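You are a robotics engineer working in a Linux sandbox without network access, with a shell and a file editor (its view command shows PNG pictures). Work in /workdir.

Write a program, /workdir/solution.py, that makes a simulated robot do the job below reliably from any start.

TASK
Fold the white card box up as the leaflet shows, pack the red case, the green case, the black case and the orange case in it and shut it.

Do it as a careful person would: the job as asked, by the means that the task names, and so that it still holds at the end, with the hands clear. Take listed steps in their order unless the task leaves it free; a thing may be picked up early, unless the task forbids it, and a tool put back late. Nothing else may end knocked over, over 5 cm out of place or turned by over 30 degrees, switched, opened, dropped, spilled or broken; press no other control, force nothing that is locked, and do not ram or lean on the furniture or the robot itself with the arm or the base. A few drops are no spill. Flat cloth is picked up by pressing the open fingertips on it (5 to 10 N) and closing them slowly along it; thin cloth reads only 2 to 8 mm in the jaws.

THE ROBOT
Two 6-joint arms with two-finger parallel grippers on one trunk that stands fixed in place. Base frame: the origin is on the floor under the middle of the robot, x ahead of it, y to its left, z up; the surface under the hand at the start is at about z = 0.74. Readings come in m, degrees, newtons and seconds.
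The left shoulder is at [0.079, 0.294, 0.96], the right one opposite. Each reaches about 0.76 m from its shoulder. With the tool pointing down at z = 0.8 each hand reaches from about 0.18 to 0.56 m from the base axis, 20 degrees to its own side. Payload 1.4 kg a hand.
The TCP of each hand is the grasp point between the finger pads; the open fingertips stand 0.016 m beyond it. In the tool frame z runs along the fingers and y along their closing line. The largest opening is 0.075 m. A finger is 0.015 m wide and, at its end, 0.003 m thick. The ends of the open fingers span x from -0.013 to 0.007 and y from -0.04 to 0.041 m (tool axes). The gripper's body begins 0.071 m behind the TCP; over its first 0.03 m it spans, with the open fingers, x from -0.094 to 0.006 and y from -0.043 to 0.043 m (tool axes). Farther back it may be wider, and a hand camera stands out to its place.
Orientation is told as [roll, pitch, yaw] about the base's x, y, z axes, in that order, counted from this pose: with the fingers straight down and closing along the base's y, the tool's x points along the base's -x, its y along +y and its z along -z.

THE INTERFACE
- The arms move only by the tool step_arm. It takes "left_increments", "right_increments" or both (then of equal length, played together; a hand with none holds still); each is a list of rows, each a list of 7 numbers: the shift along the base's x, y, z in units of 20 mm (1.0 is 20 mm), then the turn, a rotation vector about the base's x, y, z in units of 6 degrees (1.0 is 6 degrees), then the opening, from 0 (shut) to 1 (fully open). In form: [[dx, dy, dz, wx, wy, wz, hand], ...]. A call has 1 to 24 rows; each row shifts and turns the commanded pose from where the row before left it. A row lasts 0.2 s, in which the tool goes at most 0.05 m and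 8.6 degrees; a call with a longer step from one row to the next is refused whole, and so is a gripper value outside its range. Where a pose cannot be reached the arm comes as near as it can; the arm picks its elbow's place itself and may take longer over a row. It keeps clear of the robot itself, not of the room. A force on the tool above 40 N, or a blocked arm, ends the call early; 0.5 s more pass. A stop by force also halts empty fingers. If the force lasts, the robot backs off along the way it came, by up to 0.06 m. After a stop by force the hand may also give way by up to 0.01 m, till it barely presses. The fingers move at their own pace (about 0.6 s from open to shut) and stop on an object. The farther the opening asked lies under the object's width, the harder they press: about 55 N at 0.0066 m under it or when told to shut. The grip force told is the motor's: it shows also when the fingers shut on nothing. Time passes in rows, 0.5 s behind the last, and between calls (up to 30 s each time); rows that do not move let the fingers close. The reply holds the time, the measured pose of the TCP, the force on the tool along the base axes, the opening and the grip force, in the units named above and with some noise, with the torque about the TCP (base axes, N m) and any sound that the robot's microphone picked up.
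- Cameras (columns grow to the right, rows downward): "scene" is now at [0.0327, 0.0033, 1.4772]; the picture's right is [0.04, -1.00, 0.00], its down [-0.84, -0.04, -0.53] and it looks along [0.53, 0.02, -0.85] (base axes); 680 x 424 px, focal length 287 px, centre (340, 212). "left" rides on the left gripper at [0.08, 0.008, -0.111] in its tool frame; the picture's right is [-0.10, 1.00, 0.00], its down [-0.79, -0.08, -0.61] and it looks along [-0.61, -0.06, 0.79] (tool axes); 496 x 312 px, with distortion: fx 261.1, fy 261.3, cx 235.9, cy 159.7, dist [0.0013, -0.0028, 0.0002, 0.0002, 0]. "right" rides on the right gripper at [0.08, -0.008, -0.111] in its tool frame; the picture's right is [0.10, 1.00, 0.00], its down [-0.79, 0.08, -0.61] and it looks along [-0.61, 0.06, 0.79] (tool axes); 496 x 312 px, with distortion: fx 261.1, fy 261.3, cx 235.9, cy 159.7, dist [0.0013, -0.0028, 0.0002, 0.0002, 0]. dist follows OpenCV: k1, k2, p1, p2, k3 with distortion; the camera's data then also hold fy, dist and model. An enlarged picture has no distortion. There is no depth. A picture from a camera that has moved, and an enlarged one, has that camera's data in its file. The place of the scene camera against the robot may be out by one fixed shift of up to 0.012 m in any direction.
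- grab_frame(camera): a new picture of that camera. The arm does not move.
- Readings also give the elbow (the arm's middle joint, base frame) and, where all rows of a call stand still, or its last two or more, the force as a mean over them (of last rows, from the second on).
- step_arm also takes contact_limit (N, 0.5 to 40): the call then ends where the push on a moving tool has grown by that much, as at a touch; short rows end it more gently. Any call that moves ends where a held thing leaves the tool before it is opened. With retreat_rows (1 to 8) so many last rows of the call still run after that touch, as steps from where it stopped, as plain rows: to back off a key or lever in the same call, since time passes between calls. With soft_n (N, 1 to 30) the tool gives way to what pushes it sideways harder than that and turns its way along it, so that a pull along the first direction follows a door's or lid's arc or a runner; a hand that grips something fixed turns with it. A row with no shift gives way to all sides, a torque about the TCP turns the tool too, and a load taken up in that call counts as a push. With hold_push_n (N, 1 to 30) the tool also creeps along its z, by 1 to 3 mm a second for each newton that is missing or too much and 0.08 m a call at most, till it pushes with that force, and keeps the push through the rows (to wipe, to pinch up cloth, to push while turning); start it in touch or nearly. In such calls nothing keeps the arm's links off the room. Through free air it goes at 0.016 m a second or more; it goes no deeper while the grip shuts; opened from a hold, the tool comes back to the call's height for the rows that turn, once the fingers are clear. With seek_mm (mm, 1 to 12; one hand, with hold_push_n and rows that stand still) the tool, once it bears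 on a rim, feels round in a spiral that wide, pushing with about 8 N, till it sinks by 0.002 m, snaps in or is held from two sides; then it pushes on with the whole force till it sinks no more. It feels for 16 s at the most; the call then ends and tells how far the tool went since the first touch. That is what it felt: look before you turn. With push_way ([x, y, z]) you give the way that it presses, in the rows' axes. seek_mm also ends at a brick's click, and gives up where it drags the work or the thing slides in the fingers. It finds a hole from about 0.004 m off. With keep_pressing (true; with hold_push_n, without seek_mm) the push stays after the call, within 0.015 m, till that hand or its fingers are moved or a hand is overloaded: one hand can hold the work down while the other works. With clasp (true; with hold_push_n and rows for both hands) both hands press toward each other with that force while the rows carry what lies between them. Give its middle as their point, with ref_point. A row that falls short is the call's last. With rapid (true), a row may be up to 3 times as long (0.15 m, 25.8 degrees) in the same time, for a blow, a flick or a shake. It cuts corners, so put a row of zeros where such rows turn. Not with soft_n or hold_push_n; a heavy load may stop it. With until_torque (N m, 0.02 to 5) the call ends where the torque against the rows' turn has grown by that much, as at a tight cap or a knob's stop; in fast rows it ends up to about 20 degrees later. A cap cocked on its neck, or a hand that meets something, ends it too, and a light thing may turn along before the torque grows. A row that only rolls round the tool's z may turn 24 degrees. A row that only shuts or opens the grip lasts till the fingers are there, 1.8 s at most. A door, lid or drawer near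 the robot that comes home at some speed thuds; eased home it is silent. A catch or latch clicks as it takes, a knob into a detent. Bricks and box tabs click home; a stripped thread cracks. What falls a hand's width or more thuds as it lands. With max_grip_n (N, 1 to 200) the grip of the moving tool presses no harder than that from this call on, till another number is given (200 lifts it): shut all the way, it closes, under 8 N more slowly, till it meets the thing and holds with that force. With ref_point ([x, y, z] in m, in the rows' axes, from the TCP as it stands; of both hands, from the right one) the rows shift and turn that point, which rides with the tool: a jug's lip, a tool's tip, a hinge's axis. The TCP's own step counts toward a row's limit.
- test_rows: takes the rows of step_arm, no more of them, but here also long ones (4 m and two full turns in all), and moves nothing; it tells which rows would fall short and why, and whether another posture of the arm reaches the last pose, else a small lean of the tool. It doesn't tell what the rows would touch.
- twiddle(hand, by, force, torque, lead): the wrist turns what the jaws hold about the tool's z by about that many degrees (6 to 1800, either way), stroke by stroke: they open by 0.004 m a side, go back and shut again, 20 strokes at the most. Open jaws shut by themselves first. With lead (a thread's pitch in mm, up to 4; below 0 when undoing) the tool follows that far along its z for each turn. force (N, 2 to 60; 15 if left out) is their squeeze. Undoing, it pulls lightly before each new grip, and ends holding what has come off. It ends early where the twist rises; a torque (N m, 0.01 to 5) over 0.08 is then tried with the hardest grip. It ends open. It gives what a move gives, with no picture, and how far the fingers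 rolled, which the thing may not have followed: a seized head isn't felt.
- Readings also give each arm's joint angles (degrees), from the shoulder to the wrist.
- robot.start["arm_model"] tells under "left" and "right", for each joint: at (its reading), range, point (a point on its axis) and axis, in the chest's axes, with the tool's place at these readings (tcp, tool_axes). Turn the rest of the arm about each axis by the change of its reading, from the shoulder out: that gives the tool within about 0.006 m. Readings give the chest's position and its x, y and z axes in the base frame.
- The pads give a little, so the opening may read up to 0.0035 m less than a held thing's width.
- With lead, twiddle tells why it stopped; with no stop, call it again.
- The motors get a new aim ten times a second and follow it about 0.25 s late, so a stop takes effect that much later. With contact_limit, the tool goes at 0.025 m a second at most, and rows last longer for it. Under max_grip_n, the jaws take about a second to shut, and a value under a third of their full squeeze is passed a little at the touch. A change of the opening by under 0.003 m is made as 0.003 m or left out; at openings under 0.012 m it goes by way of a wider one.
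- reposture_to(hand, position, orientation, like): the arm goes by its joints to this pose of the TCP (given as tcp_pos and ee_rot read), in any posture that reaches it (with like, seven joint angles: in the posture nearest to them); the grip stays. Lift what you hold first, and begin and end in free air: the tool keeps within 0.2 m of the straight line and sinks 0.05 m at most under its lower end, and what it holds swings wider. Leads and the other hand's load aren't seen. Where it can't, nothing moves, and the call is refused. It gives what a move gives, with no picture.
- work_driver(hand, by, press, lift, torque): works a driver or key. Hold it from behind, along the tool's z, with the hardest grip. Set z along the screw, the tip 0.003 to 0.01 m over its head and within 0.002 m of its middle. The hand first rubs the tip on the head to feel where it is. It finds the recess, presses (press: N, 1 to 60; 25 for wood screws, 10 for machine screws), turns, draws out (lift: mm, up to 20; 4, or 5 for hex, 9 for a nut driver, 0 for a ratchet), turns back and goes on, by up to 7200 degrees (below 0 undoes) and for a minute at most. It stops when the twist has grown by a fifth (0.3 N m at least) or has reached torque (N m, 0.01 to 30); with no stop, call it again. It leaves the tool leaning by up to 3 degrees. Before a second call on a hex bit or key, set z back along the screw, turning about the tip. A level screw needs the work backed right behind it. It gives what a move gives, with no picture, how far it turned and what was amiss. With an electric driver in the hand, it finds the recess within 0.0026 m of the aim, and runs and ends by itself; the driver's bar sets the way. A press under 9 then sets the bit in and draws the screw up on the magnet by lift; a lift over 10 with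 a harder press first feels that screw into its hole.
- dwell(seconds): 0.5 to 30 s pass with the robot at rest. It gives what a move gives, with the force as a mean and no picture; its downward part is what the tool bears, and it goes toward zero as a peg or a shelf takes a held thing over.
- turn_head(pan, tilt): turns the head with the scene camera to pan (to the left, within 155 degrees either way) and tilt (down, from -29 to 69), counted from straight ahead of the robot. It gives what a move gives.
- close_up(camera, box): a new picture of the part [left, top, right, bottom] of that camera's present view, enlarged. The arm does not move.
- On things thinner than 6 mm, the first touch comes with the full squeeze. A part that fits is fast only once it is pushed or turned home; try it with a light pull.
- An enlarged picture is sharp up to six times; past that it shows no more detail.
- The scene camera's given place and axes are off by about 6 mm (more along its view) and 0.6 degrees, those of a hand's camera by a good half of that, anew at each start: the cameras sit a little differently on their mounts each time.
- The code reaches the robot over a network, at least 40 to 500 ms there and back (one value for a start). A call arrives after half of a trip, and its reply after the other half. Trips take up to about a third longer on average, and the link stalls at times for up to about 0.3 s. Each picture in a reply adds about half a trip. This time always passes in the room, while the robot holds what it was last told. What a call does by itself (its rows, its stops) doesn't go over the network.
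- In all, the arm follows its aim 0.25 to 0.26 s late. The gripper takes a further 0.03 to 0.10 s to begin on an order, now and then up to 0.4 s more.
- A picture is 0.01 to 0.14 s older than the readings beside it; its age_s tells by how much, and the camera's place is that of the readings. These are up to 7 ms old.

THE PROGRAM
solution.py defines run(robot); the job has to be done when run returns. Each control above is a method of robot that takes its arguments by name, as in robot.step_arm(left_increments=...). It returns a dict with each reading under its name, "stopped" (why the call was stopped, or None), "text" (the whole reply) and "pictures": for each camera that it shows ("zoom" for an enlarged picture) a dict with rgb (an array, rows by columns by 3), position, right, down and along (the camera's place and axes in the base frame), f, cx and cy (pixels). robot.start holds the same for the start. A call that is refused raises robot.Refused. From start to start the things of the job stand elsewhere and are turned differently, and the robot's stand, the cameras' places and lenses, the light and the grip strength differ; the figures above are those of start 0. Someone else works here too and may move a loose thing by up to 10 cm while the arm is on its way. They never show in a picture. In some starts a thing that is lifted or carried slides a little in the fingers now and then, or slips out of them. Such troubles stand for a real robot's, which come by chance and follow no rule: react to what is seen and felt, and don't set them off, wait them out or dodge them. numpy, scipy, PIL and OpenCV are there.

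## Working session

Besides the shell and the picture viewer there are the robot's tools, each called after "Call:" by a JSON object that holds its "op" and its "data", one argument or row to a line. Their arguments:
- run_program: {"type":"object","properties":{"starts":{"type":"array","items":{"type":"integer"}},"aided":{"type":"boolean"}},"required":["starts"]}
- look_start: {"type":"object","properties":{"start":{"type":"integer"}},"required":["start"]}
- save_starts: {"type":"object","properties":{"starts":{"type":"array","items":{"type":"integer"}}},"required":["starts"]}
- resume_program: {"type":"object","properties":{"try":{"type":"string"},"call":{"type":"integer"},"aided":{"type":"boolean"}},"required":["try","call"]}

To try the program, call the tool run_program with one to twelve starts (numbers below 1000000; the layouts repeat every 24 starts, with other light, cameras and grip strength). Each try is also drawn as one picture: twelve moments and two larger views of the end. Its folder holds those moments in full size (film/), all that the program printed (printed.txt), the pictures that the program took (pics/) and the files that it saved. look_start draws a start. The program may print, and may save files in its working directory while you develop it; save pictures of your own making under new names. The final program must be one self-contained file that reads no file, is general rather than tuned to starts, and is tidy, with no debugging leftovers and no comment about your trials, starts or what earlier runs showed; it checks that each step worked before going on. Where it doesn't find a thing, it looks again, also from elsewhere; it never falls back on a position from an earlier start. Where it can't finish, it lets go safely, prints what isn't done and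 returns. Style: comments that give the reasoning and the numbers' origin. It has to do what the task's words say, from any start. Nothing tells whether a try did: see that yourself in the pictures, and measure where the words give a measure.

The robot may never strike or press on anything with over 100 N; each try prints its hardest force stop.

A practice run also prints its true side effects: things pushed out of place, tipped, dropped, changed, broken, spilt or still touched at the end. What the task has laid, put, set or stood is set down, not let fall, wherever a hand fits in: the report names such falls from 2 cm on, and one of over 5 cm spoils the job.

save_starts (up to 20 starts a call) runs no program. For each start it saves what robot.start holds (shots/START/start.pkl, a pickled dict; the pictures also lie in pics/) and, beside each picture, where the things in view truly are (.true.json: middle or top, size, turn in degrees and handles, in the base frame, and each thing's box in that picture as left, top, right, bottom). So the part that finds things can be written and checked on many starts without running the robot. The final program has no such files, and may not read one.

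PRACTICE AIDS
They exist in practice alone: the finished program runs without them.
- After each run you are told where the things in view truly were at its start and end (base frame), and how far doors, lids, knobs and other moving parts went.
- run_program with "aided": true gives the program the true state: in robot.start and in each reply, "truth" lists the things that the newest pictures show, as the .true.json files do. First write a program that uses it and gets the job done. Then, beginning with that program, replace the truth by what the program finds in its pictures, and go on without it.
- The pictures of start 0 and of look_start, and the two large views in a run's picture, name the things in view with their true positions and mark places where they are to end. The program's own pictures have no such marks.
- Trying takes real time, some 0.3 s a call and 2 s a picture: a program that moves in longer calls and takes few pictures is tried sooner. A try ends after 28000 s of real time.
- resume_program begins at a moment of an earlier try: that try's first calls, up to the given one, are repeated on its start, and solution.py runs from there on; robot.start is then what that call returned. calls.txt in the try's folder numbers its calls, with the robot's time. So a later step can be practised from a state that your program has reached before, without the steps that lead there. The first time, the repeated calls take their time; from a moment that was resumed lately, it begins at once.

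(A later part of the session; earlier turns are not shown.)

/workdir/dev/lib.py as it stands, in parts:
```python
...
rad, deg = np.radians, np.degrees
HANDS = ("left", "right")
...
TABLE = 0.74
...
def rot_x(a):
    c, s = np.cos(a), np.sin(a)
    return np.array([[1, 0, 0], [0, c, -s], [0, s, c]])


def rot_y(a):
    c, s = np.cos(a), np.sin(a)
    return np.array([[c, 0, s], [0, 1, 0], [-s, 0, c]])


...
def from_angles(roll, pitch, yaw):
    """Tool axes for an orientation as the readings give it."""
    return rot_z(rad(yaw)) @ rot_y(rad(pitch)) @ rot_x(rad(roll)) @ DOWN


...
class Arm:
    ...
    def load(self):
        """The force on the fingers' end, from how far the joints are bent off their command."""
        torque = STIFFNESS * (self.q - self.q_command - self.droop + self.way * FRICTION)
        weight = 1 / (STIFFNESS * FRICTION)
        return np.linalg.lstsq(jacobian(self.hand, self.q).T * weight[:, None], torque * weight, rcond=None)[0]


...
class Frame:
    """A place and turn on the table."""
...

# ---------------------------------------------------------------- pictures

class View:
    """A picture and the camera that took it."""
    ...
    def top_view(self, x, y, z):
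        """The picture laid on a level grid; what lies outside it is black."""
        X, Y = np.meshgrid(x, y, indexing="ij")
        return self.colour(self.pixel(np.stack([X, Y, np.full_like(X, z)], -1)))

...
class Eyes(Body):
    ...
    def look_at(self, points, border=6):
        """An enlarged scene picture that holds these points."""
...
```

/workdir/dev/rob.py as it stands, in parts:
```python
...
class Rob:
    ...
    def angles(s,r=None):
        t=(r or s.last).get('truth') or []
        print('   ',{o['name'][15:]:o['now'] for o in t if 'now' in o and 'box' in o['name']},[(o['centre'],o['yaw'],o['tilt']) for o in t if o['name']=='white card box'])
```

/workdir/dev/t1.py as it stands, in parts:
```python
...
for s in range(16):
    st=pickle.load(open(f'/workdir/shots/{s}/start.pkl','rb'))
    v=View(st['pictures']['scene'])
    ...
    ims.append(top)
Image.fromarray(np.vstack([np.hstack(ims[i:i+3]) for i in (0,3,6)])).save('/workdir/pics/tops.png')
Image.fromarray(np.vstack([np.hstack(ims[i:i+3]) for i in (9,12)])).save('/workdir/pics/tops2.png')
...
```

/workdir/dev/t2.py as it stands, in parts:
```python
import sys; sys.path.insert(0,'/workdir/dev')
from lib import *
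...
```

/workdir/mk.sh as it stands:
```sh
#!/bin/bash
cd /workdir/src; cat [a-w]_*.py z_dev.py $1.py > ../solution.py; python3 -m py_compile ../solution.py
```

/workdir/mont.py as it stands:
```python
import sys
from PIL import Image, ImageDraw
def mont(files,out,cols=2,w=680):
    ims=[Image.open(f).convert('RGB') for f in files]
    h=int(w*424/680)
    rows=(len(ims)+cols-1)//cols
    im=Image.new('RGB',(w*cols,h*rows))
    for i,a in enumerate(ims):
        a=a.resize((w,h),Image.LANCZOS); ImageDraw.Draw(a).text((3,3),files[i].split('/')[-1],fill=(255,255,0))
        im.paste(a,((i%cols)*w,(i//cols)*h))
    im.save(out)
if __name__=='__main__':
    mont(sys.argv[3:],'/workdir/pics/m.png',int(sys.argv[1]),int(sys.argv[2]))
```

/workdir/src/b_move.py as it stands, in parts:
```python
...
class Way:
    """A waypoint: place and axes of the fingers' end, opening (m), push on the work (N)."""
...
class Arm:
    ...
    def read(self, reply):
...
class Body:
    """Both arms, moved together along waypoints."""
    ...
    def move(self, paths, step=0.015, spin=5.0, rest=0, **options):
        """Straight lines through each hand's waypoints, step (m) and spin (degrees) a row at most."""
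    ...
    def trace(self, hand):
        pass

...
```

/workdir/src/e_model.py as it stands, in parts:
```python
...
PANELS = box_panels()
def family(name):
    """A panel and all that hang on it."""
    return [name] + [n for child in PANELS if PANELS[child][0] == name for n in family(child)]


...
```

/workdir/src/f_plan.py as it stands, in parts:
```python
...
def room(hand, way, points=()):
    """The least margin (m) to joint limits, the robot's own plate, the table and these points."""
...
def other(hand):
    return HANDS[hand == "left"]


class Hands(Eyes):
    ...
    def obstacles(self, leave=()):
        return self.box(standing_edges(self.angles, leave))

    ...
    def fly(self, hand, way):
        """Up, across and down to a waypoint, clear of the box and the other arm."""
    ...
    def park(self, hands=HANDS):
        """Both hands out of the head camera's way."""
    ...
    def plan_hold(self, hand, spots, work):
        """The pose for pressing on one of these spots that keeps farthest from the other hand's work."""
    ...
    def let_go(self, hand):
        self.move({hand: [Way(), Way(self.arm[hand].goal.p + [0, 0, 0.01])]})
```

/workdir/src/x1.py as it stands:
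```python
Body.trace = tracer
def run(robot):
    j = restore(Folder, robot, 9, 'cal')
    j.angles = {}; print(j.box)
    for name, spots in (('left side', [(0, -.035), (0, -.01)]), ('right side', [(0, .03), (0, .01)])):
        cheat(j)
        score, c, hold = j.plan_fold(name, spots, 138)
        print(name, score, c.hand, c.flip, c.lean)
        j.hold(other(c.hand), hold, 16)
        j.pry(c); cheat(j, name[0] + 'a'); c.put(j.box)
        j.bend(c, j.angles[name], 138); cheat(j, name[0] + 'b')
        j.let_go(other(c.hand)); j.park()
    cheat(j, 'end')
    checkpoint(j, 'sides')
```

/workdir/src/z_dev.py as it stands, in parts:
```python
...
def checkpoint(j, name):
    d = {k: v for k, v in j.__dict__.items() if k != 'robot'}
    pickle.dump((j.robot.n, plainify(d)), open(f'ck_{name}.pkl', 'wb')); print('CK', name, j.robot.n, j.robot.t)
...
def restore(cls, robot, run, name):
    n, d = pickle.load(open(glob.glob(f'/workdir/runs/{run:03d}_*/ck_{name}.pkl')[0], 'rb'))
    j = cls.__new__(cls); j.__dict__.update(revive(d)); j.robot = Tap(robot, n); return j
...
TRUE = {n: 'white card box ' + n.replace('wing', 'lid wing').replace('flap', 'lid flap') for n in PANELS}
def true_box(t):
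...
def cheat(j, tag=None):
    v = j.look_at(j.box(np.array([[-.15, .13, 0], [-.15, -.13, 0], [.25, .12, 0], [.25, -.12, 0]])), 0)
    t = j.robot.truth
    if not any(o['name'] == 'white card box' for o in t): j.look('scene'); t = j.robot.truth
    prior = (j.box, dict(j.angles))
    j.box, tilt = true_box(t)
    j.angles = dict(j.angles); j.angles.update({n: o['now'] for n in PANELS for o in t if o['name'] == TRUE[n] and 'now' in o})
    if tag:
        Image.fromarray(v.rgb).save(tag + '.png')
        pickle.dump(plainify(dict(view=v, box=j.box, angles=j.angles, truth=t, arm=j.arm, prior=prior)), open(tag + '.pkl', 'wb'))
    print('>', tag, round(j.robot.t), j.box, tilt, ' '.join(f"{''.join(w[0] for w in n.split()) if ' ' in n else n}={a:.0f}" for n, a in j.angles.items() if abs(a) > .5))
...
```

Call:
{"op": "resume_program", "data": {
  "try": "009_start11",
  "call": 35,
  "aided": true
}}

```text
start 11: the program ran to its end; ended at 158 s after 59 calls; force stops 0; side effects: none; picture: runs/027_start11/film.png
truly, at the start (base frame, m): white card box middle [0.408, -0.022, 0.741], turned -95.0 degrees; red case middle [0.374, 0.252, 0.749], turned 41.0 degrees; white card box inside top [0.41, -0.022, 0.743], turned -95.0 degrees; green case middle [0.328, 0.166, 0.749], turned -9.0 degrees; black case middle [0.371, -0.205, 0.749], turned 134.0 degrees; orange case middle [0.516, -0.233, 0.749], turned -113.0 degrees; white card box left front ear middle [0.332, 0.093, 0.741], turned to -0.0 degrees (shut 90.0, open 0.0); white card box left side middle [0.417, 0.086, 0.741], turned to 0.0 degrees (shut 90.0, open 0.0); white card box wall top middle [0.3, -0.013, 0.741], turned to -0.0 degrees (shut 90.0, open 0.0); white card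 box right front ear middle [0.315, -0.123, 0.741], turned to -0.0 degrees (shut 90.0, open 0.0); white card box front wall middle [0.325, -0.015, 0.741], turned to -0.0 degrees (shut 90.0, open 0.0); white card box inner wall middle [0.276, -0.011, 0.741], turned to 0.0 degrees (shut 90.0, open 0.0); white card box right side middle [0.4, -0.13, 0.741], turned to 0.0 degrees (shut 90.0, open 0.0); white card box left back ear middle [0.499, 0.079, 0.741], turned to 0.0 degrees (shut 90.0, open 0.0); slim brass core middle [0.34, -0.33, 0.751], turned -90.0 degrees; white card box back wall middle [0.491, -0.028, 0.741], turned to -0.0 degrees (shut 90.0, open 0.0)
truly, at the end (base frame, m): white card box middle [0.409, -0.022, 0.742], turned -94.0 degrees; red case middle [0.374, 0.252, 0.749], turned 41.0 degrees; white card box inside top [0.41, -0.022, 0.743], turned -94.0 degrees; green case middle [0.328, 0.166, 0.749], turned -9.0 degrees; black case middle [0.371, -0.205, 0.749], turned 134.0 degrees; orange case middle [0.516, -0.233, 0.749], turned -113.0 degrees; stout brass core middle [0.34, -0.39, 0.751], turned -90.0 degrees; slim brass core middle [0.34, -0.33, 0.751], turned -90.0 degrees; pressure plate middle [0.325, -0.5, 0.744], turned -90.0 degrees; yellow mould half middle [0.43, -0.36, 0.748], turned -90.0 degrees; mould clamp middle [0.46, -0.5, 0.776], turned -90.0 degrees; thumb nut middle [0.34, -0.615, 0.747], turned -90.0 degrees; brass sprue bush middle [0.52, -0.36, 0.762], turned -90.0 degrees; bush block middle [0.52, -0.36, 0.75], turned -90.0 degrees; white card box right front ear middle [0.316, -0.109, 0.761], turned to -0.2 degrees (shut 90.0, open 0.0); thumb nut middle [0.34, -0.68, 0.747], turned -90.0 degrees
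truly, parts that move: white card box left front ear turns from 90 (shut) to 0 (open) degrees: -0 at the start, -1.6 to -0 on the way, -1.3 at the end; white card box left side turns from 90 (shut) to 0 (open) degrees: 0 at the start, 0 to 135.1 on the way, 75.4 at the end; white card box wall top turns from 90 (shut) to 0 (open) degrees: -0 at the start, -0 to -0 on the way, 0 at the end; white card box right front ear turns from 90 (shut) to 0 (open) degrees: -0 at the start, -0.2 to -0 on the way, -0.2 at the end; white card box front wall turns from 90 (shut) to 0 (open) degrees: -0 at the start, -0 to -0 on the way, 0 at the end; white card box inner wall turns from 90 (shut) to 0 (open) degrees: 0 at the start, 0 to 0 on the way, 0 at the end; white card box right side turns from 90 (shut) to 0 (open) degrees: 0 at the start, 0 to 134.2 on the way, 68.4 at the end; white card box left back ear turns from 90 (shut) to 0 (open) degrees: 0 at the start, -1.6 to 0 on the way, -1.4 at the end
(0.4124, -0.0182, -4.1 deg)
> None 0 (0.4083, -0.0220, -4.5 deg) 0 
left side 0.028322010573199344 left 1 0
  pry 8.85674418604651 -1.9385026494136426 [46.39  0.75] [9.89 0.38 2.49]
      [46.34  5.74] 7.668536549212817 [10.06  0.07 -2.22]
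      [45.12  9.64] 12.950989071580299 [ 9.48 -0.24 -2.15]
      [44.31 13.37] 18.1200314446367 [ 9.1  -0.39 -1.05]
      [-7.98 24.02] 33.96069204945338 [ 1.42  0.54 -2.32]
> la 74 (0.4084, -0.0220, -4.5 deg) 0 ls=3
    l [  0. 108.  13.] miss [ 0.  5. -7.] push [-0.  -4.7  1. ] load [ 0.3  4.9 -3.1] 45.4
    l [-0. 88. 38.] miss [-0. 15. -4.] push [-0.  -2.9 -0.5] load [0.2 5.2 0.4] 45.4
    l [ 1. 59. 34.] miss [ 1. -3.  7.] push [-0.  -4.1  0. ] load [-0.2  4.6  1.8] 45.4
    l [ 1. 56. 33.] miss [ 1. -6.  6.] push [ 0.1 -4.1 -1.6] load [-0.3  4.   2.7] 45.4
    l [ 1. 48. 28.] miss [ 1. -5.  1.] push [ 0.2 -3.8 -2.9] load [-0.1  3.   2. ] 45.0
    l [ 1. 46. 27.] miss [ 1. -6.  1.] push [ 0.2 -3.3 -3. ] load [-0.3  2.6  2.7] 45.0
    l [ 1. 46. 26.] miss [ 1.  5. -1.] push [ 0.2 -2.6 -2.8] load [0.  3.4 2.9] 45.4
    l [ 1. 46. 26.] miss [ 1.  5. -1.] push [ 0.  -3.2 -2.9] load [0.1 4.  2.9] 45.4
> lb 92 (0.4084, -0.0220, -4.5 deg) 0 ls=76 lfe=-1 lbe=-1
> None 103 (0.4083, -0.0220, -4.5 deg) 0 ls=75 lfe=-1 lbe=-1
right side 0.02741632737546497 right -1 0
  pry 8.85674418604651 -1.2398162621567455 [38.75  0.85] [ 8.49 -0.28  2.03]
      [38.62  8.01] 10.731861847770631 [ 8.74 -0.11 -2.03]
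      [37.27 13.61] 18.445547926409926 [ 8.48  0.03 -1.03]
      [36.03 16.07] 21.941133153917185 [ 7.81  0.24 -1.87]
      [-9.68 28.79] 42.028863887662226 [ 0.63 -0.12 -0.89]
> ra 130 (0.4084, -0.0220, -4.4 deg) 0 ls=75 lfe=-1 rs=4 lbe=-1
    r [   1. -100.   16.] miss [ 1.  3. -4.] push [-0.   4.6  0.9] load [ 0.1 -3.7 -2.9] 45.4
    r [ -0. -79.  39.] miss [-0. -7. -3.] push [-0.   2.9 -0.5] load [ 0.  -4.1  0.6] 45.4
    r [  1. -64.  31.] miss [ 1. -3.  4.] push [-0.   4.1  0. ] load [ 0.  -5.2  1.8] 45.4
    r [  0. -63.  29.] miss [ 0. -2.  1.] push [-0.1  4.7 -1.4] load [ 0.  -5.5  2.5] 45.4
    r [  0. -54.  28.] miss [ 0. -2.  0.] push [-0.1  5.  -2. ] load [ 0.2 -5.4  1.7] 45.4
    r [ -0. -42.  25.] miss [-0. -1. -2.] push [-0.2  5.3 -2.2] load [ 0.1 -5.4  1.1] 45.4
> rb 146 (0.4086, -0.0218, -4.4 deg) 0 ls=75 lfe=-1 rs=68 lbe=-1
> end 158 (0.4087, -0.0217, -4.2 deg) 0 ls=75 lfe=-1 rs=68 lbe=-1
CK sides 94 157.5
```

```bash
cd /workdir; python3 - <<'E'
p='src/z_dev.py'; s=open(p).read()
s=s.replace("    j.box, tilt = true_box(t)\n","    b, tilt = true_box(t); j.box = Frame(b.x + .0041, b.y + .0038, b.yaw + rad(.3))\n")
open(p,'w').write(s)
open('src/h_ears.py','w').write('''

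# ---------------------------------------------------------------- the ears

class Gate:
    """The two fingers astride a side wall: the inner one sweeps the ear in, the outer one backs the wall."""

    def __init__(self, name, hand, flip, pitch, lean):
        self.name, self.hand = name, hand
        self.end, self.side = np.sign(PANELS[name][1][:2])
        self.R = rot_x(rad(-self.side * lean)) @ rot_y(rad(self.end * pitch)) @ from_angles(0, 0, 90 - 90 * flip)
        rim = np.array([[0.006, 0, 0], [0.006, 0, -0.017], [-0.006, 0, 0], [-0.023, 0, -0.017]]) @ self.R.T
        self.lead = (-self.end * rim[:, 0]).max()

    def at(self, box, beyond, inward, gap, push=(0, 0), z=0.023):
        """By the inner finger's leading edge: beyond the ear's crease, and inward from the wall."""
        point = np.array([self.end * (0.0585 + beyond + self.lead), self.side * (0.0865 - inward), z])
        middle = point + gap / 2 * self.side * self.R[:, 1] * np.sign(self.R[1, 1])
        return Way(box(middle), box.R @ self.R, gap, box.R @ [self.end * push[0], -self.side * push[1], 0])

    def sweep(self, box):
        return [self.at(box, a / 1000, w / 1000, gap / 1000, push) for a, w, gap, push in [
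            (32, -26, 45, (0, 0)), (32, 0, 45, (0, 1)), (27, 17, 45, (-0.7, 1)), (15, 27, 45, (-1.2, 0.5)),
            (0, 29, 45, (-1.3, 0)), (-11, 27, 45, (-1.3, -0.4)), (-12, 25, 28, (-1.3, 0)), (-28, 25, 28, (-2.5, 0))]]

    def back(self, box):
        return [self.at(box, a / 1000, w / 1000, gap / 1000) for a, w, gap in [(-12, 25, 28), (-4, 28, 45), (18, 28, 45)]]


class Ears(Folder):
    def plan_ear(self, name):
        points = self.obstacles(family(PANELS[name][0]))
        side = np.sign(PANELS[name][1][1])
        best = (-1, None, None)
        for hand in HANDS:
            options = []
            for flip in (1, -1):
                for pitch in (-20, -10, 0, 10, 20, 30):
                    for lean in (0, 10, -10):
                        gate = Gate(name, hand, flip, pitch, lean)
                        ways = gate.sweep(self.box)[::2] + gate.sweep(self.box)[-1:]
                        margin = min(min(room(hand, w, points) for w in ways), 0.012)
                        options.append((margin - 0.5 * gate.lead - 3e-4 * abs(lean) - 5e-5 * abs(pitch), margin, gate, ways))
            score, margin, gate, ways = max(options, key=lambda option: option[0])
            if margin > 0:
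                margin, hold = self.plan_hold(other(hand), [(0, -0.04 * side), (0, -0.02 * side)], ways)
                if margin > 0:
                    best = max(best, (score + margin, gate, hold), key=lambda option: option[0])
        return best

    def sweep_ear(self, gate):
        hand, ways = gate.hand, gate.sweep(self.box)
        self.fly(hand, ways[0])
        for part in (ways[1:3], ways[3:5], ways[5:7], ways[7:]):
            self.move({hand: part}, step=0.006)
            self.trace(hand)
            self.peek(gate.name)
        self.move({hand: gate.back(self.box)}, step=0.004)
''')
open('src/x1.py','w').write('''Body.trace = tracer
def peek(j, name):
    j.k += 1
    v = j.look_at(j.box(PANELS[name][1] + np.array([[.06, .06, 0], [-.06, -.06, .03]])), 0); Image.fromarray(v.rgb).save(f'p{j.k:02d}.png')
    print('        ', [o['now'] for n in (name, PANELS[name][0]) for o in j.robot.truth if o['name'] == TRUE[n]])
Body.peek = peek
def run(robot):
    j = restore(Ears, robot, 27, 'sides'); j.k = 0
    for name in ('left front ear', 'left back ear', 'right front ear', 'right back ear'):
        cheat(j)
        score, g, hold = j.plan_ear(name)
        print(name, round(score, 3), g.hand, g.R[:, 2], g.R[:, 0], g.lead)
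        j.hold(other(g.hand), hold, 10)
        j.sweep_ear(g)
        j.angles[name] = 72
        j.let_go(other(g.hand)); j.park()
    cheat(j, 'end')
    checkpoint(j, 'ears')
''')
E
./mk.sh x1 && python3 dev/fake.py | grep ear
```

```text
left front ear 0.02 left [ 0.34  0.   -0.94] [-0.94  0.   -0.34] 0.015798587841539525
left back ear 0.024 left [ 0.17  0.   -0.98] [-0.98  0.   -0.17] 0.008860865538411065
right front ear 0.018 right [ 0.  0. -1.] [-1.  0.  0.] 0.023
right back ear 0.026 right [ 0.  0. -1.] [-1.  0.  0.] 0.006
CK ears 157 127.29999999999998
```

Call:
{"op": "resume_program", "data": {
  "try": "027_start11",
  "call": 94,
  "aided": true
}}

```text
start 11: the program ran to its end; ended at 293 s after 68 calls; force stops 0; side effects: none; picture: runs/028_start11/film.png
truly, at the start (base frame, m): white card box middle [0.408, -0.022, 0.741], turned -95.0 degrees; red case middle [0.374, 0.252, 0.749], turned 41.0 degrees; white card box inside top [0.41, -0.022, 0.743], turned -95.0 degrees; green case middle [0.328, 0.166, 0.749], turned -9.0 degrees; black case middle [0.371, -0.205, 0.749], turned 134.0 degrees; orange case middle [0.516, -0.233, 0.749], turned -113.0 degrees; white card box left front ear middle [0.332, 0.093, 0.741], turned to -0.0 degrees (shut 90.0, open 0.0); white card box left side middle [0.417, 0.086, 0.741], turned to 0.0 degrees (shut 90.0, open 0.0); white card box wall top middle [0.3, -0.013, 0.741], turned to -0.0 degrees (shut 90.0, open 0.0); white card box right front ear middle [0.315, -0.123, 0.741], turned to -0.0 degrees (shut 90.0, open 0.0); white card box front wall middle [0.325, -0.015, 0.741], turned to -0.0 degrees (shut 90.0, open 0.0); white card box inner wall middle [0.276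, -0.011, 0.741], turned to 0.0 degrees (shut 90.0, open 0.0); white card box right side middle [0.4, -0.13, 0.741], turned to 0.0 degrees (shut 90.0, open 0.0); white card box left back ear middle [0.499, 0.079, 0.741], turned to 0.0 degrees (shut 90.0, open 0.0); slim brass core middle [0.34, -0.33, 0.751], turned -90.0 degrees; white card box back wall middle [0.491, -0.028, 0.741], turned to -0.0 degrees (shut 90.0, open 0.0)
truly, at the end (base frame, m): white card box middle [0.413, -0.037, 0.742], turned -91.0 degrees; red case middle [0.374, 0.252, 0.749], turned 41.0 degrees; white card box inside top [0.415, -0.037, 0.743], turned -91.0 degrees; green case middle [0.328, 0.166, 0.749], turned -9.0 degrees; black case middle [0.371, -0.205, 0.749], turned 134.0 degrees; orange case middle [0.516, -0.233, 0.749], turned -113.0 degrees; stout brass core middle [0.34, -0.39, 0.751], turned -90.0 degrees; slim brass core middle [0.34, -0.33, 0.751], turned -90.0 degrees; pressure plate middle [0.325, -0.5, 0.744], turned -90.0 degrees; yellow mould half middle [0.43, -0.36, 0.748], turned -90.0 degrees; mould clamp middle [0.46, -0.5, 0.776], turned -90.0 degrees; thumb nut middle [0.34, -0.615, 0.747], turned -90.0 degrees; brass sprue bush middle [0.52, -0.36, 0.762], turned -90.0 degrees; bush block middle [0.52, -0.36, 0.75], turned -90.0 degrees; thumb nut middle [0.34, -0.68, 0.747], turned -90.0 degrees; white card box right front ear middle [0.346, -0.106, 0.771], turned to 72.9 degrees (shut 90.0, open 0.0)
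truly, parts that move: white card box left front ear turns from 90 (shut) to 0 (open) degrees: -0 at the start, -1.6 to 34.7 on the way, 17.5 at the end; white card box left side turns from 90 (shut) to 0 (open) degrees: 0 at the start, 0 to 135.1 on the way, 74.9 at the end; white card box wall top turns from 90 (shut) to 0 (open) degrees: -0 at the start, -0 to 0.5 on the way, 0.5 at the end; white card box right front ear turns from 90 (shut) to 0 (open) degrees: -0 at the start, -0.2 to 138.6 on the way, 72.9 at the end; white card box front wall turns from 90 (shut) to 0 (open) degrees: -0 at the start, -0.2 to 0.1 on the way, 0.1 at the end; white card box inner wall turns from 90 (shut) to 0 (open) degrees: 0 at the start, 0 to 0 on the way, -0 at the end; white card box right side turns from 90 (shut) to 0 (open) degrees: 0 at the start, 0 to 134.2 on the way, 68.7 at the end; white card box left back ear turns from 90 (shut) to 0 (open) degrees: 0 at the start, -1.6 to 152.8 on the way, 80.4 at the end
> None 0 (0.4128, -0.0179, -3.9 deg) 0 ls=75 lfe=-1 rs=68 lbe=-1
left front ear 0.02 left [ 0.34  0.   -0.94] [-0.94  0.   -0.34] 0.015798587841539525
    l [-103.   94.   22.] miss [-2.  2. -1.] push [ 0.7 -1.   0. ] load [-0.6  1.2 -0.5] 44.6
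         [27.9, 94.3]
    l [-105.   99.   25.] miss [-31.  19.   2.] push [1.3 0.  0. ] load [-5.9  2.1  7.6] 44.6
         [28.1, 94.3]
    l [-96.  93.  23.] miss [-34.  17.   0.] push [1.3 0.  0. ] load [-6.2  1.7  6.4] 28.1
         [34.1, 93.7]
    l [-98.  95.  24.] miss [-52.  19.   1.] push [ 2.5 -0.   0. ] load [-9.3  1.7  8.2] 28.1
         [34.4, 93.7]
> None 190 (0.4171, -0.0335, -1.0 deg) 0 ls=76 lfe=18 rs=68 lbe=-1
left back ear 0.024 left [ 0.17  0.   -0.98] [-0.98  0.   -0.17] 0.008860865538411065
    l [96. 94. 24.] miss [2. 2. 1.] push [-0.7 -1.   0. ] load [0.9 1.3 0.2] 45.0
         [29.6, 94.5]
    l [67. 79. 23.] miss [ 0. -1. -0.] push [-1.3  0.   0. ] load [ 1.6 -0.1 -1.1] 45.4
         [95.3, 90.9]
    l [50. 81. 20.] miss [-6.  5. -3.] push [-1.3  0.   0. ] load [ 0.9  0.4 -1. ] 28.1
         [126.7, 79.0]
    l [27. 80. 17.] miss [-12.   5.  -6.] push [-2.5 -0.   0. ] load [ 1.3  0.4 -1.2] 28.1
         [152.8, 79.5]
> None 225 (0.4171, -0.0335, -1.0 deg) 0 ls=75 lfe=18 rs=68 lbe=72
right front ear 0.019 right [ 0.34  0.   -0.94] [-0.94  0.   -0.34] 0.015798587841539525
    r [-101.  -90.   25.] miss [0. 2. 2.] push [0.7 1.  0. ] load [-1.4 -0.9  2.1] 45.0
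         [36.9, 89.3]
    r [-67. -75.  28.] miss [8. 5. 5.] push [ 1.3 -0.   0. ] load [-1.1  0.3  1.6] 45.0
         [91.9, 85.1]
    r [-57. -77.  26.] miss [ 5. -1.  3.] push [ 1.3 -0.   0. ] load [-1.4 -0.7  2.6] 27.7
         [117.5, 85.6]
    r [-41. -79.  25.] miss [ 5. -4.  2.] push [2.5 0.  0. ] load [-2.  -0.7  0.5] 27.7
         [138.6, 84.6]
> None 258 (0.4171, -0.0335, -1.0 deg) 0 ls=75 lfe=18 rs=69 rfe=73 lbe=72
right back ear 0.026 right [ 0.  0. -1.] [-1.  0.  0.] 0.006
    r [ 90. -91.  25.] miss [-1.  1.  2.] push [-0.7  1.   0. ] load [ 0.5 -1.   2.2] 44.6
         [39.7, 92.1]
    r [ 62. -80.  21.] miss [-3. -0. -2.] push [-1.3  0.   0. ] load [0.9 0.2 0.5] 44.6
         [98.3, 79.9]
    r [ 48. -79.  21.] miss [-5. -4. -2.] push [-1.3  0.   0. ] load [ 0.7 -0.3  0.5] 28.1
         [128.6, 80.7]
    r [ 24. -80.  20.] miss [-12.  -4.  -3.] push [-2.5 -0.   0. ] load [ 1.1 -0.3 -0.3] 28.1
         [154.1, 79.8]
> end 293 (0.4171, -0.0335, -1.0 deg) 0 ls=75 lfe=18 rs=69 rfe=73 rbe=81 lbe=72
CK ears 162 292.6
```

```bash
cd /workdir; python3 - <<'E'
p='src/h_ears.py'; s=open(p).read()
a=s.index('class Gate'); b=s.index('class Ears')
s=s[:a]+'''class Gate:
    """The two fingers astride a side wall: the inner one sweeps the ear in, the outer one backs the wall."""

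    # mm beyond the ear's crease and inward from the wall, opening, outward lean, push along and across
    SWEEP = [(44, -26, 20, 17, 0, 0), (44, 0, 20, 17, 0, 0.8), (38, 21, 24, 17, -0.5, 0.8), (24, 32, 45, 12, -1, 0.6),
             (2, 31, 45, 6, -1.3, 0), (-11, 27, 45, 3, -1.3, -0.4), (-12, 25, 28, 3, -1.3, 0), (-28, 25, 28, 3, -2.3, 0)]
    BACK = [(-12, 25, 28, 3, 0, 0), (-4, 28, 45, 3, 0, 0), (18, 28, 45, 3, 0, 0)]

    def __init__(self, name, hand, flip, pitch):
        self.name, self.hand = name, hand
        self.end, self.side = np.sign(PANELS[name][1][:2])
        self.R = rot_y(rad(self.end * pitch)) @ from_angles(0, 0, 90 - 90 * flip)
        rim = np.array([[0.006, 0, 0], [0.006, 0, -0.017], [-0.006, 0, 0], [-0.023, 0, -0.017]]) @ self.R.T
        self.lead = (-self.end * rim[:, 0]).max()

    def ways(self, box, table):
        """Waypoints by the inner finger's leading edge, its tip 21 mm above the table."""
        out = []
        for beyond, inward, gap, lean, along, across in table:
            R = rot_x(rad(-self.side * lean)) @ self.R
            point = np.array([self.end * (58.5 + beyond + 1000 * self.lead), self.side * (86.5 - inward), 21])
            middle = (point + gap / 2 * self.side * R[:, 1] * np.sign(R[1, 1])) / 1000
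            out.append(Way(box(middle), box.R @ R, gap / 1000, box.R @ [self.end * along, -self.side * across, 0]))
        return out


'''+s[b:]
s=s.replace('''                    for lean in (0, 10, -10):
                        gate = Gate(name, hand, flip, pitch, lean)
                        ways = gate.sweep(self.box)[::2] + gate.sweep(self.box)[-1:]
                        margin = min(min(room(hand, w, points) for w in ways), 0.012)
                        options.append((margin - 0.5 * gate.lead - 3e-4 * abs(lean) - 5e-5 * abs(pitch), margin, gate, ways))
''','''                    gate = Gate(name, hand, flip, pitch)
                    ways = gate.ways(self.box, [Gate.SWEEP[i] for i in (0, 2, 4, 7)])
                    margin = min(min(room(hand, w, points) for w in ways), 0.012)
                    options.append((margin - 0.5 * gate.lead - 5e-5 * abs(pitch), margin, gate, ways))
''')
s=s.replace("gate.sweep(self.box)","gate.ways(self.box, Gate.SWEEP)").replace("gate.back(self.box)","gate.ways(self.box, Gate.BACK)")
open(p,'w').write(s)
E
./mk.sh x1 && python3 dev/fake.py | grep ear
```

```text
left front ear 0.019 left [ 0.17  0.   -0.98] [-0.98  0.   -0.17] 0.01969855929894297
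left back ear 0.024 left [ 0.17  0.   -0.98] [-0.98  0.   -0.17] 0.008860865538411065
right front ear 0.018 right [ 0.  0. -1.] [-1.  0.  0.] 0.023
right back ear 0.026 right [ 0.  0. -1.] [-1.  0.  0.] 0.006
CK ears 158 133.79999999999995
```

Call:
{"op": "resume_program", "data": {
  "try": "027_start11",
  "call": 94,
  "aided": true
}}

```text
start 11: the program ran to its end; ended at 299 s after 68 calls; force stops 0; side effects: none; picture: runs/029_start11/film.png
truly, at the start (base frame, m): white card box middle [0.408, -0.022, 0.741], turned -95.0 degrees; red case middle [0.374, 0.252, 0.749], turned 41.0 degrees; white card box inside top [0.41, -0.022, 0.743], turned -95.0 degrees; green case middle [0.328, 0.166, 0.749], turned -9.0 degrees; black case middle [0.371, -0.205, 0.749], turned 134.0 degrees; orange case middle [0.516, -0.233, 0.749], turned -113.0 degrees; white card box left front ear middle [0.332, 0.093, 0.741], turned to -0.0 degrees (shut 90.0, open 0.0); white card box left side middle [0.417, 0.086, 0.741], turned to 0.0 degrees (shut 90.0, open 0.0); white card box wall top middle [0.3, -0.013, 0.741], turned to -0.0 degrees (shut 90.0, open 0.0); white card box right front ear middle [0.315, -0.123, 0.741], turned to -0.0 degrees (shut 90.0, open 0.0); white card box front wall middle [0.325, -0.015, 0.741], turned to -0.0 degrees (shut 90.0, open 0.0); white card box inner wall middle [0.276, -0.011, 0.741], turned to 0.0 degrees (shut 90.0, open 0.0); white card box right side middle [0.4, -0.13, 0.741], turned to 0.0 degrees (shut 90.0, open 0.0); white card box left back ear middle [0.499, 0.079, 0.741], turned to 0.0 degrees (shut 90.0, open 0.0); slim brass core middle [0.34, -0.33, 0.751], turned -90.0 degrees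; white card box back wall middle [0.491, -0.028, 0.741], turned to -0.0 degrees (shut 90.0, open 0.0)
truly, at the end (base frame, m): white card box middle [0.412, -0.023, 0.742], turned -92.0 degrees; red case middle [0.374, 0.252, 0.749], turned 41.0 degrees; white card box inside top [0.414, -0.023, 0.743], turned -92.0 degrees; green case middle [0.328, 0.166, 0.749], turned -9.0 degrees; black case middle [0.371, -0.205, 0.749], turned 134.0 degrees; orange case middle [0.516, -0.233, 0.749], turned -113.0 degrees; stout brass core middle [0.34, -0.39, 0.751], turned -90.0 degrees; slim brass core middle [0.34, -0.33, 0.751], turned -90.0 degrees; pressure plate middle [0.325, -0.5, 0.744], turned -90.0 degrees; yellow mould half middle [0.43, -0.36, 0.748], turned -90.0 degrees; mould clamp middle [0.46, -0.5, 0.776], turned -90.0 degrees; thumb nut middle [0.34, -0.615, 0.747], turned -90.0 degrees; brass sprue bush middle [0.52, -0.36, 0.762], turned -90.0 degrees; bush block middle [0.52, -0.36, 0.75], turned -90.0 degrees; thumb nut middle [0.34, -0.68, 0.747], turned -90.0 degrees; pink mould half middle [0.43, -0.645, 0.748], turned -90.0 degrees
truly, parts that move: white card box left front ear turns from 90 (shut) to 0 (open) degrees: -0 at the start, -1.3 to 86.2 on the way, 48.3 at the end; white card box left side turns from 90 (shut) to 0 (open) degrees: 0 at the start, 0 to 92.1 on the way, 74.6 at the end; white card box wall top turns from 90 (shut) to 0 (open) degrees: -0 at the start, -0 to -0 on the way, -0 at the end; white card box right front ear turns from 90 (shut) to 0 (open) degrees: -0 at the start, -0.2 to 86.8 on the way, 47.7 at the end; white card box front wall turns from 90 (shut) to 0 (open) degrees: -0 at the start, -0 to -0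 on the way, 0 at the end; white card box inner wall turns from 90 (shut) to 0 (open) degrees: 0 at the start, 0 to 0 on the way, -0 at the end; white card box right side turns from 90 (shut) to 0 (open) degrees: 0 at the start, 0 to 90.5 on the way, 68.6 at the end; white card box left back ear turns from 90 (shut) to 0 (open) degrees: 0 at the start, -1.4 to 152 on the way, 79.5 at the end
> None 0 (0.4131, -0.0182, -3.7 deg) 0 ls=75 lfe=-1 rs=68 lbe=-1
left front ear 0.019 left [ 0.17  0.   -0.98] [-0.98  0.   -0.17] 0.01969855929894297
    l [-116.   75.   18.] miss [ 0. -2.  0.] push [ 0.5 -0.8  0. ] load [-0.7  0.9  1. ] 23.0
         [30.6, 87.2]
    l [-77.  67.  23.] miss [  3. -10.   4.] push [1.3 0.  0. ] load [-1.6 -1.2  1.5] 45.4
         [84.9, 83.5]
    l [-78.  71.  23.] miss [-12.  -5.   3.] push [1.3 0.  0. ] load [-3.3 -0.7  2.6] 28.4
         [86.2, 92.1]
    l [-80.  73.  25.] miss [-30.  -3.   4.] push [ 2.3 -0.   0. ] load [-6.2 -0.6  3.2] 28.4
         [85.9, 91.9]
> None 192 (0.4131, -0.0182, -3.7 deg) 0 ls=75 lfe=72 rs=68 lbe=-1
left back ear 0.024 left [ 0.17  0.   -0.98] [-0.98  0.   -0.17] 0.008860865538411065
    l [106.  76.  21.] miss [ 0. -1.  3.] push [-0.5 -0.8  0. ] load [0.1 1.  1.7] 24.1
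         [32.7, 84.6]
    l [65. 76. 16.] miss [-5. -2. -2.] push [-1.3 -0.   0. ] load [ 0.4 -0.4  1. ] 44.6
         [98.6, 80.5]
    l [50. 79. 17.] miss [-5.  4. -3.] push [-1.3 -0.   0. ] load [0.7 0.4 0. ] 27.7
         [125.7, 77.7]
    l [27. 79. 16.] miss [-12.   4.  -5.] push [-2.3  0.   0. ] load [ 1.1  0.4 -0.2] 27.7
         [152.0, 77.5]
> None 228 (0.4131, -0.0182, -3.7 deg) 0 ls=75 lfe=72 rs=68 lbe=72
right front ear 0.018 right [ 0.  0. -1.] [-1.  0.  0.] 0.023
    r [-121.  -75.   19.] miss [-1.  2.  2.] push [0.5 0.8 0. ] load [-0.7 -0.8  1.5] 23.0
         [28.0, 87.2]
    r [-84. -63.  25.] miss [-0. 15.  6.] push [1.3 0.  0. ] load [-1.9  1.8  1.9] 45.4
         [77.1, 85.1]
    r [-78. -66.  29.] miss [-8.  9.  8.] push [1.3 0.  0. ] load [-2.6  1.2  4.1] 28.8
         [85.3, 87.3]
    r [-75. -69.  31.] miss [-21.   6.  10.] push [ 2.3 -0.   0. ] load [-5.   0.8  5.3] 28.4
         [86.8, 87.3]
> None 263 (0.4161, -0.0192, -1.7 deg) 0 ls=75 lfe=72 rs=68 rfe=72 lbe=72
right back ear 0.026 right [ 0.  0. -1.] [-1.  0.  0.] 0.006
    r [103. -77.  16.] miss [ 0. -0. -1.] push [-0.5  0.8  0. ] load [ 0.8 -0.2 -1. ] 24.8
         [37.5, 80.2]
    r [ 62. -77.  16.] miss [-4.  1. -2.] push [-1.3  0.   0. ] load [ 0.8  0.4 -0.5] 45.0
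         [96.7, 74.0]
    r [ 47. -81.  16.] miss [-5. -5. -4.] push [-1.3  0.   0. ] load [ 0.7 -0.7 -0.6] 28.1
         [129.3, 78.1]
    r [ 27. -81.  16.] miss [-9. -5. -4.] push [-2.3 -0.   0. ] load [ 1.3 -0.5 -1. ] 28.1
         [151.7, 77.6]
> end 299 (0.4161, -0.0192, -1.7 deg) 0 ls=75 lfe=72 rs=68 rfe=72 rbe=72 lbe=72
CK ears 162 298.7
```

```bash
cd /workdir; python3 - <<'E'
p='src/h_ears.py'; s=open(p).read()
a=s.index('    # mm beyond'); b=s.index('class Ears')
s=s[:a]+'''    # mm beyond the ear's crease and inward from the wall, opening, outward lean, push along and across
    SWEEP = [(40, -26, 20, 17, 0, 0), (40, 0, 20, 17, 0, 0.8), (33, 18, 24, 17, -0.6, 0.7), (20, 27, 55, 10, -1.2, 0),
             (2, 27, 60, 4, -1.4, -0.5), (-11, 26, 60, 3, -1.4, -0.6), (-12, 25, 28, 3, -1.4, 0), (-28, 25, 28, 3, -2.3, 0)]
    BACK = [(-12, 25, 28, 3, 0, 0), (-4, 28, 55, 3, 0, 0), (16, 28, 55, 3, 0, 0)]

    def __init__(self, name, hand, flip, pitch):
        self.name, self.hand, self.flip, self.pitch = name, hand, flip, pitch
        self.end, self.side = np.sign(PANELS[name][1][:2])

    def axes(self, beyond):
        """The tool's axes, and how far the finger's leading edge stands before its middle at the ear's top."""
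        pitch = self.pitch * np.interp(beyond, [15, 40], [1, 0.4 if self.pitch > 15 else 1])
        R = rot_y(rad(self.end * pitch)) @ from_angles(0, 0, 90 - 90 * self.flip)
        rim = np.array([[6, 0, 0], [6, 0, -17], [-6, 0, 0], [-23, 0, -17]]) @ R.T
        return R, (-self.end * rim[:, 0]).max()

    def ways(self, box, table):
        """Waypoints by the inner finger's leading edge, its tip 22 mm above the table."""
        out = []
        for beyond, inward, gap, lean, along, across in table:
            R, lead = self.axes(beyond)
            R = rot_x(rad(-self.side * lean)) @ R
            point = np.array([self.end * (58.5 + beyond + lead), self.side * (86.5 - inward), 22])
            middle = (point + gap / 2 * self.side * R[:, 1] * np.sign(R[1, 1])) / 1000
            out.append(Way(box(middle), box.R @ R, gap / 1000, box.R @ [self.end * along, -self.side * across, 0]))
        return out


'''+s[b:]
s=s.replace("for i in (0, 2, 4, 7)","for i in (0, 2, 3, 4, 7)").replace("min(room(hand, w, points) for w in ways), 0.012)","min(room(hand, w, points) for w in ways), 0.006)").replace("0.5 * gate.lead","5e-4 * gate.axes(0)[1]")
open(p,'w').write(s)
p='src/x1.py'; s=open(p).read()
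s=s.replace("g.R[:, 2], g.R[:, 0], g.lead","g.flip, g.pitch").replace("        j.angles[name] = 72\n","        j.angles[name] = 72\n").replace("    cheat(j, 'end')","    cheat(j, 'end')")
open(p,'w').write(s)
E
./mk.sh x1 && python3 dev/fake.py | grep ear
```

```text
left front ear 0.016 left 1 30
left back ear 0.018 left 1 -10
right front ear 0.012 right 1 0
right back ear 0.02 right 1 0
CK ears 159 134.89999999999995
```

Call:
{"op": "resume_program", "data": {
  "try": "027_start11",
  "call": 94,
  "aided": true
}}

```text
start 11: the program ran to its end; ended at 305 s after 70 calls; force stops 0; side effects: none; picture: runs/030_start11/film.png
truly, at the start (base frame, m): white card box middle [0.408, -0.022, 0.741], turned -95.0 degrees; red case middle [0.374, 0.252, 0.749], turned 41.0 degrees; white card box inside top [0.41, -0.022, 0.743], turned -95.0 degrees; green case middle [0.328, 0.166, 0.749], turned -9.0 degrees; black case middle [0.371, -0.205, 0.749], turned 134.0 degrees; orange case middle [0.516, -0.233, 0.749], turned -113.0 degrees; white card box left front ear middle [0.332, 0.093, 0.741], turned to -0.0 degrees (shut 90.0, open 0.0); white card box left side middle [0.417, 0.086, 0.741], turned to 0.0 degrees (shut 90.0, open 0.0); white card box wall top middle [0.3, -0.013, 0.741], turned to -0.0 degrees (shut 90.0, open 0.0); white card box right front ear middle [0.315, -0.123, 0.741], turned to -0.0 degrees (shut 90.0, open 0.0); white card box front wall middle [0.325, -0.015, 0.741], turned to -0.0 degrees (shut 90.0, open 0.0); white card box inner wall middle [0.276, -0.011, 0.741], turned to 0.0 degrees (shut 90.0, open 0.0); white card box right side middle [0.4, -0.13, 0.741], turned to 0.0 degrees (shut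 90.0, open 0.0); white card box left back ear middle [0.499, 0.079, 0.741], turned to 0.0 degrees (shut 90.0, open 0.0); slim brass core middle [0.34, -0.33, 0.751], turned -90.0 degrees; white card box back wall middle [0.491, -0.028, 0.741], turned to -0.0 degrees (shut 90.0, open 0.0)
truly, at the end (base frame, m): white card box middle [0.409, -0.022, 0.742], turned -94.0 degrees; red case middle [0.374, 0.252, 0.749], turned 41.0 degrees; white card box inside top [0.41, -0.022, 0.743], turned -94.0 degrees; green case middle [0.328, 0.166, 0.749], turned -9.0 degrees; black case middle [0.371, -0.205, 0.749], turned 134.0 degrees; orange case middle [0.516, -0.233, 0.749], turned -113.0 degrees; stout brass core middle [0.34, -0.39, 0.751], turned -90.0 degrees; slim brass core middle [0.34, -0.33, 0.751], turned -90.0 degrees; pressure plate middle [0.325, -0.5, 0.744], turned -90.0 degrees; yellow mould half middle [0.43, -0.36, 0.748], turned -90.0 degrees; mould clamp middle [0.46, -0.5, 0.776], turned -90.0 degrees; thumb nut middle [0.34, -0.615, 0.747], turned -90.0 degrees; brass sprue bush middle [0.52, -0.36, 0.762], turned -90.0 degrees; bush block middle [0.52, -0.36, 0.75], turned -90.0 degrees; thumb nut middle [0.34, -0.68, 0.747], turned -90.0 degrees; pink mould half middle [0.43, -0.645, 0.748], turned -90.0 degrees
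truly, parts that move: white card box left front ear turns from 90 (shut) to 0 (open) degrees: -0 at the start, -1.3 to 141.3 on the way, 74.3 at the end; white card box left side turns from 90 (shut) to 0 (open) degrees: 0 at the start, 0 to 86.8 on the way, 73.5 at the end; white card box wall top turns from 90 (shut) to 0 (open) degrees: -0 at the start, -0 to -0 on the way, 0 at the end; white card box right front ear turns from 90 (shut) to 0 (open) degrees: -0 at the start, -0.2 to 143.7 on the way, 77.4 at the end; white card box front wall turns from 90 (shut) to 0 (open) degrees: -0 at the start, -0 to -0 on the way, 0 at the end; white card box inner wall turns from 90 (shut) to 0 (open) degrees: 0 at the start, 0 to 0 on the way, -0 at the end; white card box right side turns from 90 (shut) to 0 (open) degrees: 0 at the start, 0 to 84.3 on the way, 67.9 at the end; white card box left back ear turns from 90 (shut) to 0 (open) degrees: 0 at the start, -1.4 to 152.1 on the way, 80.7 at the end
> None 0 (0.4131, -0.0182, -3.7 deg) 0 ls=75 lfe=-1 rs=68 lbe=-1
left front ear 0.016 left 1 30
    l [-112.   79.   17.] miss [-4. -1. -1.] push [ 0.6 -0.7  0. ] load [-1.   0.3 -0.4] 23.0
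         [28.4, 86.8]
    l [-64.  87.  23.] miss [ 8. -3.  3.] push [1.4 0.5 0. ] load [-0.8 -0.4  0.6] 60.8
         [97.2, 78.2]
    l [-53.  78.  21.] miss [ 5.  3. -0.] push [ 1.4 -0.   0. ] load [-0.3  0.4 -1.1] 27.7
         [122.4, 82.3]
    l [-36.  79.  21.] miss [ 5.  3. -0.] push [ 2.3 -0.   0. ] load [-1.1  0.4 -1.2] 27.7
         [141.3, 84.4]
> None 195 (0.4131, -0.0182, -3.7 deg) 0 ls=75 lfe=72 rs=68 lbe=-1
left back ear 0.018 left 1 -10
    l [101.  79.  17.] miss [ 1. -1. -2.] push [-0.6 -0.7  0. ] load [ 0.8  0.4 -0.2] 24.5
         [32.6, 86.1]
    l [63. 92. 17.] miss [-6.  2. -3.] push [-1.4  0.5  0. ] load [ 0.9 -0.6 -0.7] 60.8
         [101.1, 79.4]
    l [48. 81. 20.] miss [-8.  5. -2.] push [-1.4  0.   0. ] load [0.3 0.6 1.3] 27.7
         [128.0, 77.4]
    l [26. 79. 15.] miss [-13.   4.  -6.] push [-2.3  0.   0. ] load [ 1.3  0.1 -2.1] 27.7
         [152.1, 78.6]
> None 232 (0.4131, -0.0182, -3.7 deg) 0 ls=75 lfe=72 rs=68 lbe=72
right front ear 0.014 right 1 20
    r [-113.  -79.   19.] miss [-2.  1.  1.] push [0.6 0.7 0. ] load [-1.4 -1.6  3. ] 22.7
         [29.7, 84.3]
    r [-65. -83.  25.] miss [11.  6.  5.] push [ 1.4 -0.5  0. ] load [-0.9  0.6  2. ] 59.0
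         [97.4, 78.1]
    r [-51. -78.  24.] miss [11. -3.  3.] push [ 1.4 -0.   0. ] load [-0.  -0.9  0.6] 25.9
         [130.5, 82.6]
    r [-38. -78.  23.] miss [ 8. -3.  1.] push [ 2.3 -0.   0. ] load [-1.6 -0.8  0.9] 29.2
         [143.7, 84.3]
> None 267 (0.4131, -0.0182, -3.7 deg) 0 ls=75 lfe=72 rs=68 rfe=72 lbe=72
right back ear 0.02 right 1 0
    r [ 97. -81.  16.] miss [-0. -1. -2.] push [-0.6  0.7  0. ] load [ 0.5 -1.   0.7] 24.5
         [34.9, 80.8]
    r [ 62. -92.  17.] miss [-5. -3. -3.] push [-1.4 -0.5  0. ] load [0.8 0.2 0.3] 60.8
         [95.7, 73.7]
    r [ 47. -82.  21.] miss [-6. -6. -0.] push [-1.4  0.   0. ] load [ 0.8 -0.9  2.3] 28.1
         [128.7, 77.1]
    r [ 25. -81.  17.] miss [-11.  -5.  -4.] push [-2.3  0.   0. ] load [ 1.  -0.5 -0.1] 28.1
         [151.9, 77.5]
> end 305 (0.4131, -0.0182, -3.7 deg) 0 ls=75 lfe=72 rs=68 rfe=72 rbe=72 lbe=72
CK ears 164 304.8
```

```bash
cd /workdir/runs/030_start11; python3 ../../mont.py 2 680 end.png p04.png p08.png p10.png
```

```text
(no output)
```

View /workdir/pics/m.png

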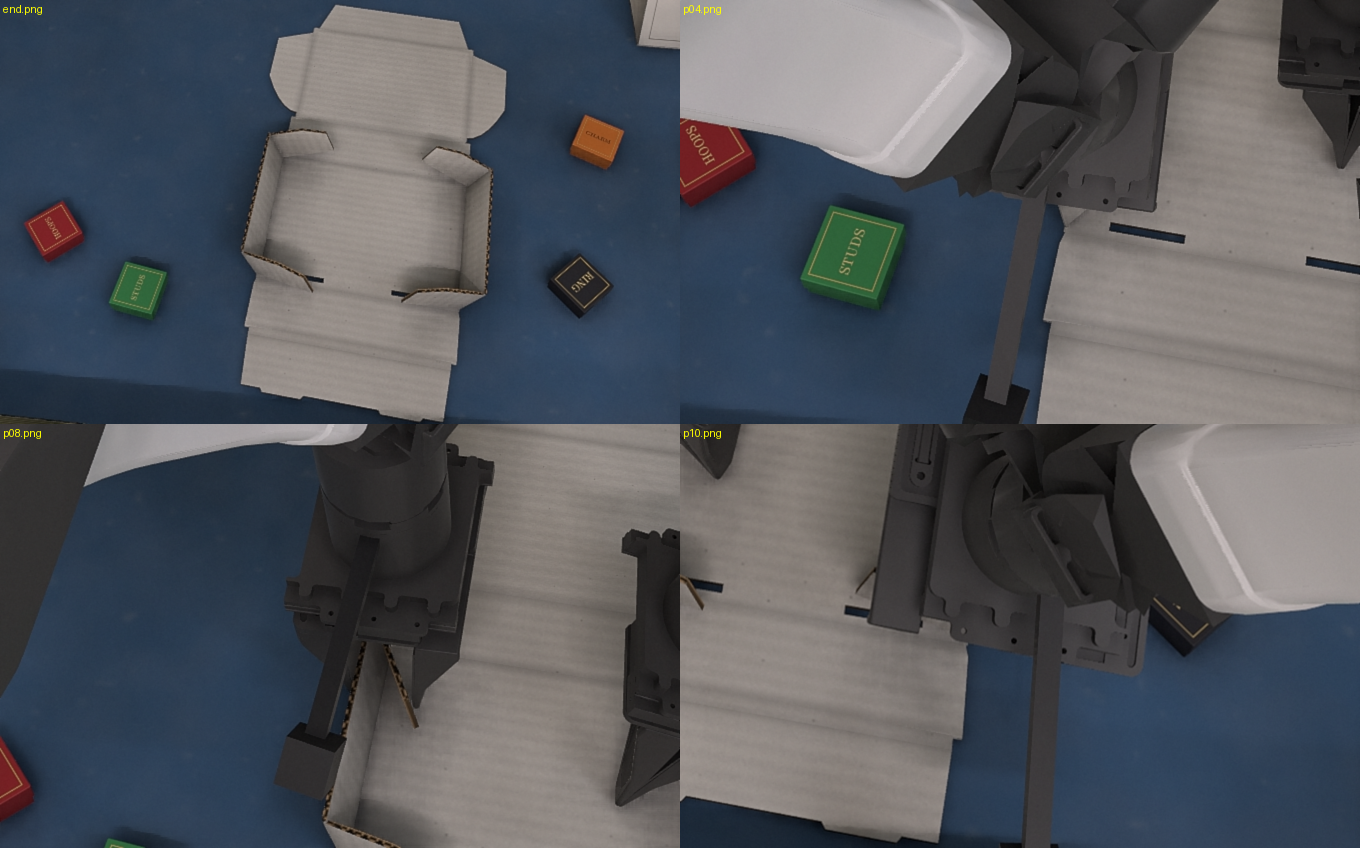

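```bash
cd /workdir; ./mk.sh x0; cp solution.py dev/lib.py; cat > dev/tops.py <<'E'
import sys; sys.path.insert(0,'/workdir/dev')
from lib import *
import json
ims=[]
for s in range(16):
    st=pickle.load(open(f'/workdir/shots/{s}/start.pkl','rb')); v=View(st['pictures']['scene'])
    x=np.arange(0.85,0.10,-0.003); y=np.arange(0.60,-0.55,-0.003)
    t=np.clip(v.top_view(x,y,TABLE)*1.4,0,255).astype(np.uint8).copy()
    for X in (.2,.4,.6): cv2.line(t,(0,int((.85-X)/.003)),(400,int((.85-X)/.003)),(255,255,0),1)
    for Y in (.4,.2,0,-.2,-.4): cv2.line(t,(int((.6-Y)/.003),0),(int((.6-Y)/.003),300),(255,255,0) if Y else (255,0,0),1)
    cv2.putText(t,str(s),(2,20),0,.7,(255,0,0),2); ims.append(t)
Image.fromarray(np.vstack([np.hstack(ims[i:i+4]) for i in range(0,16,4)])).save('/workdir/pics/tops.png')
E
python3 dev/tops.py
```

```text
(no output)
```

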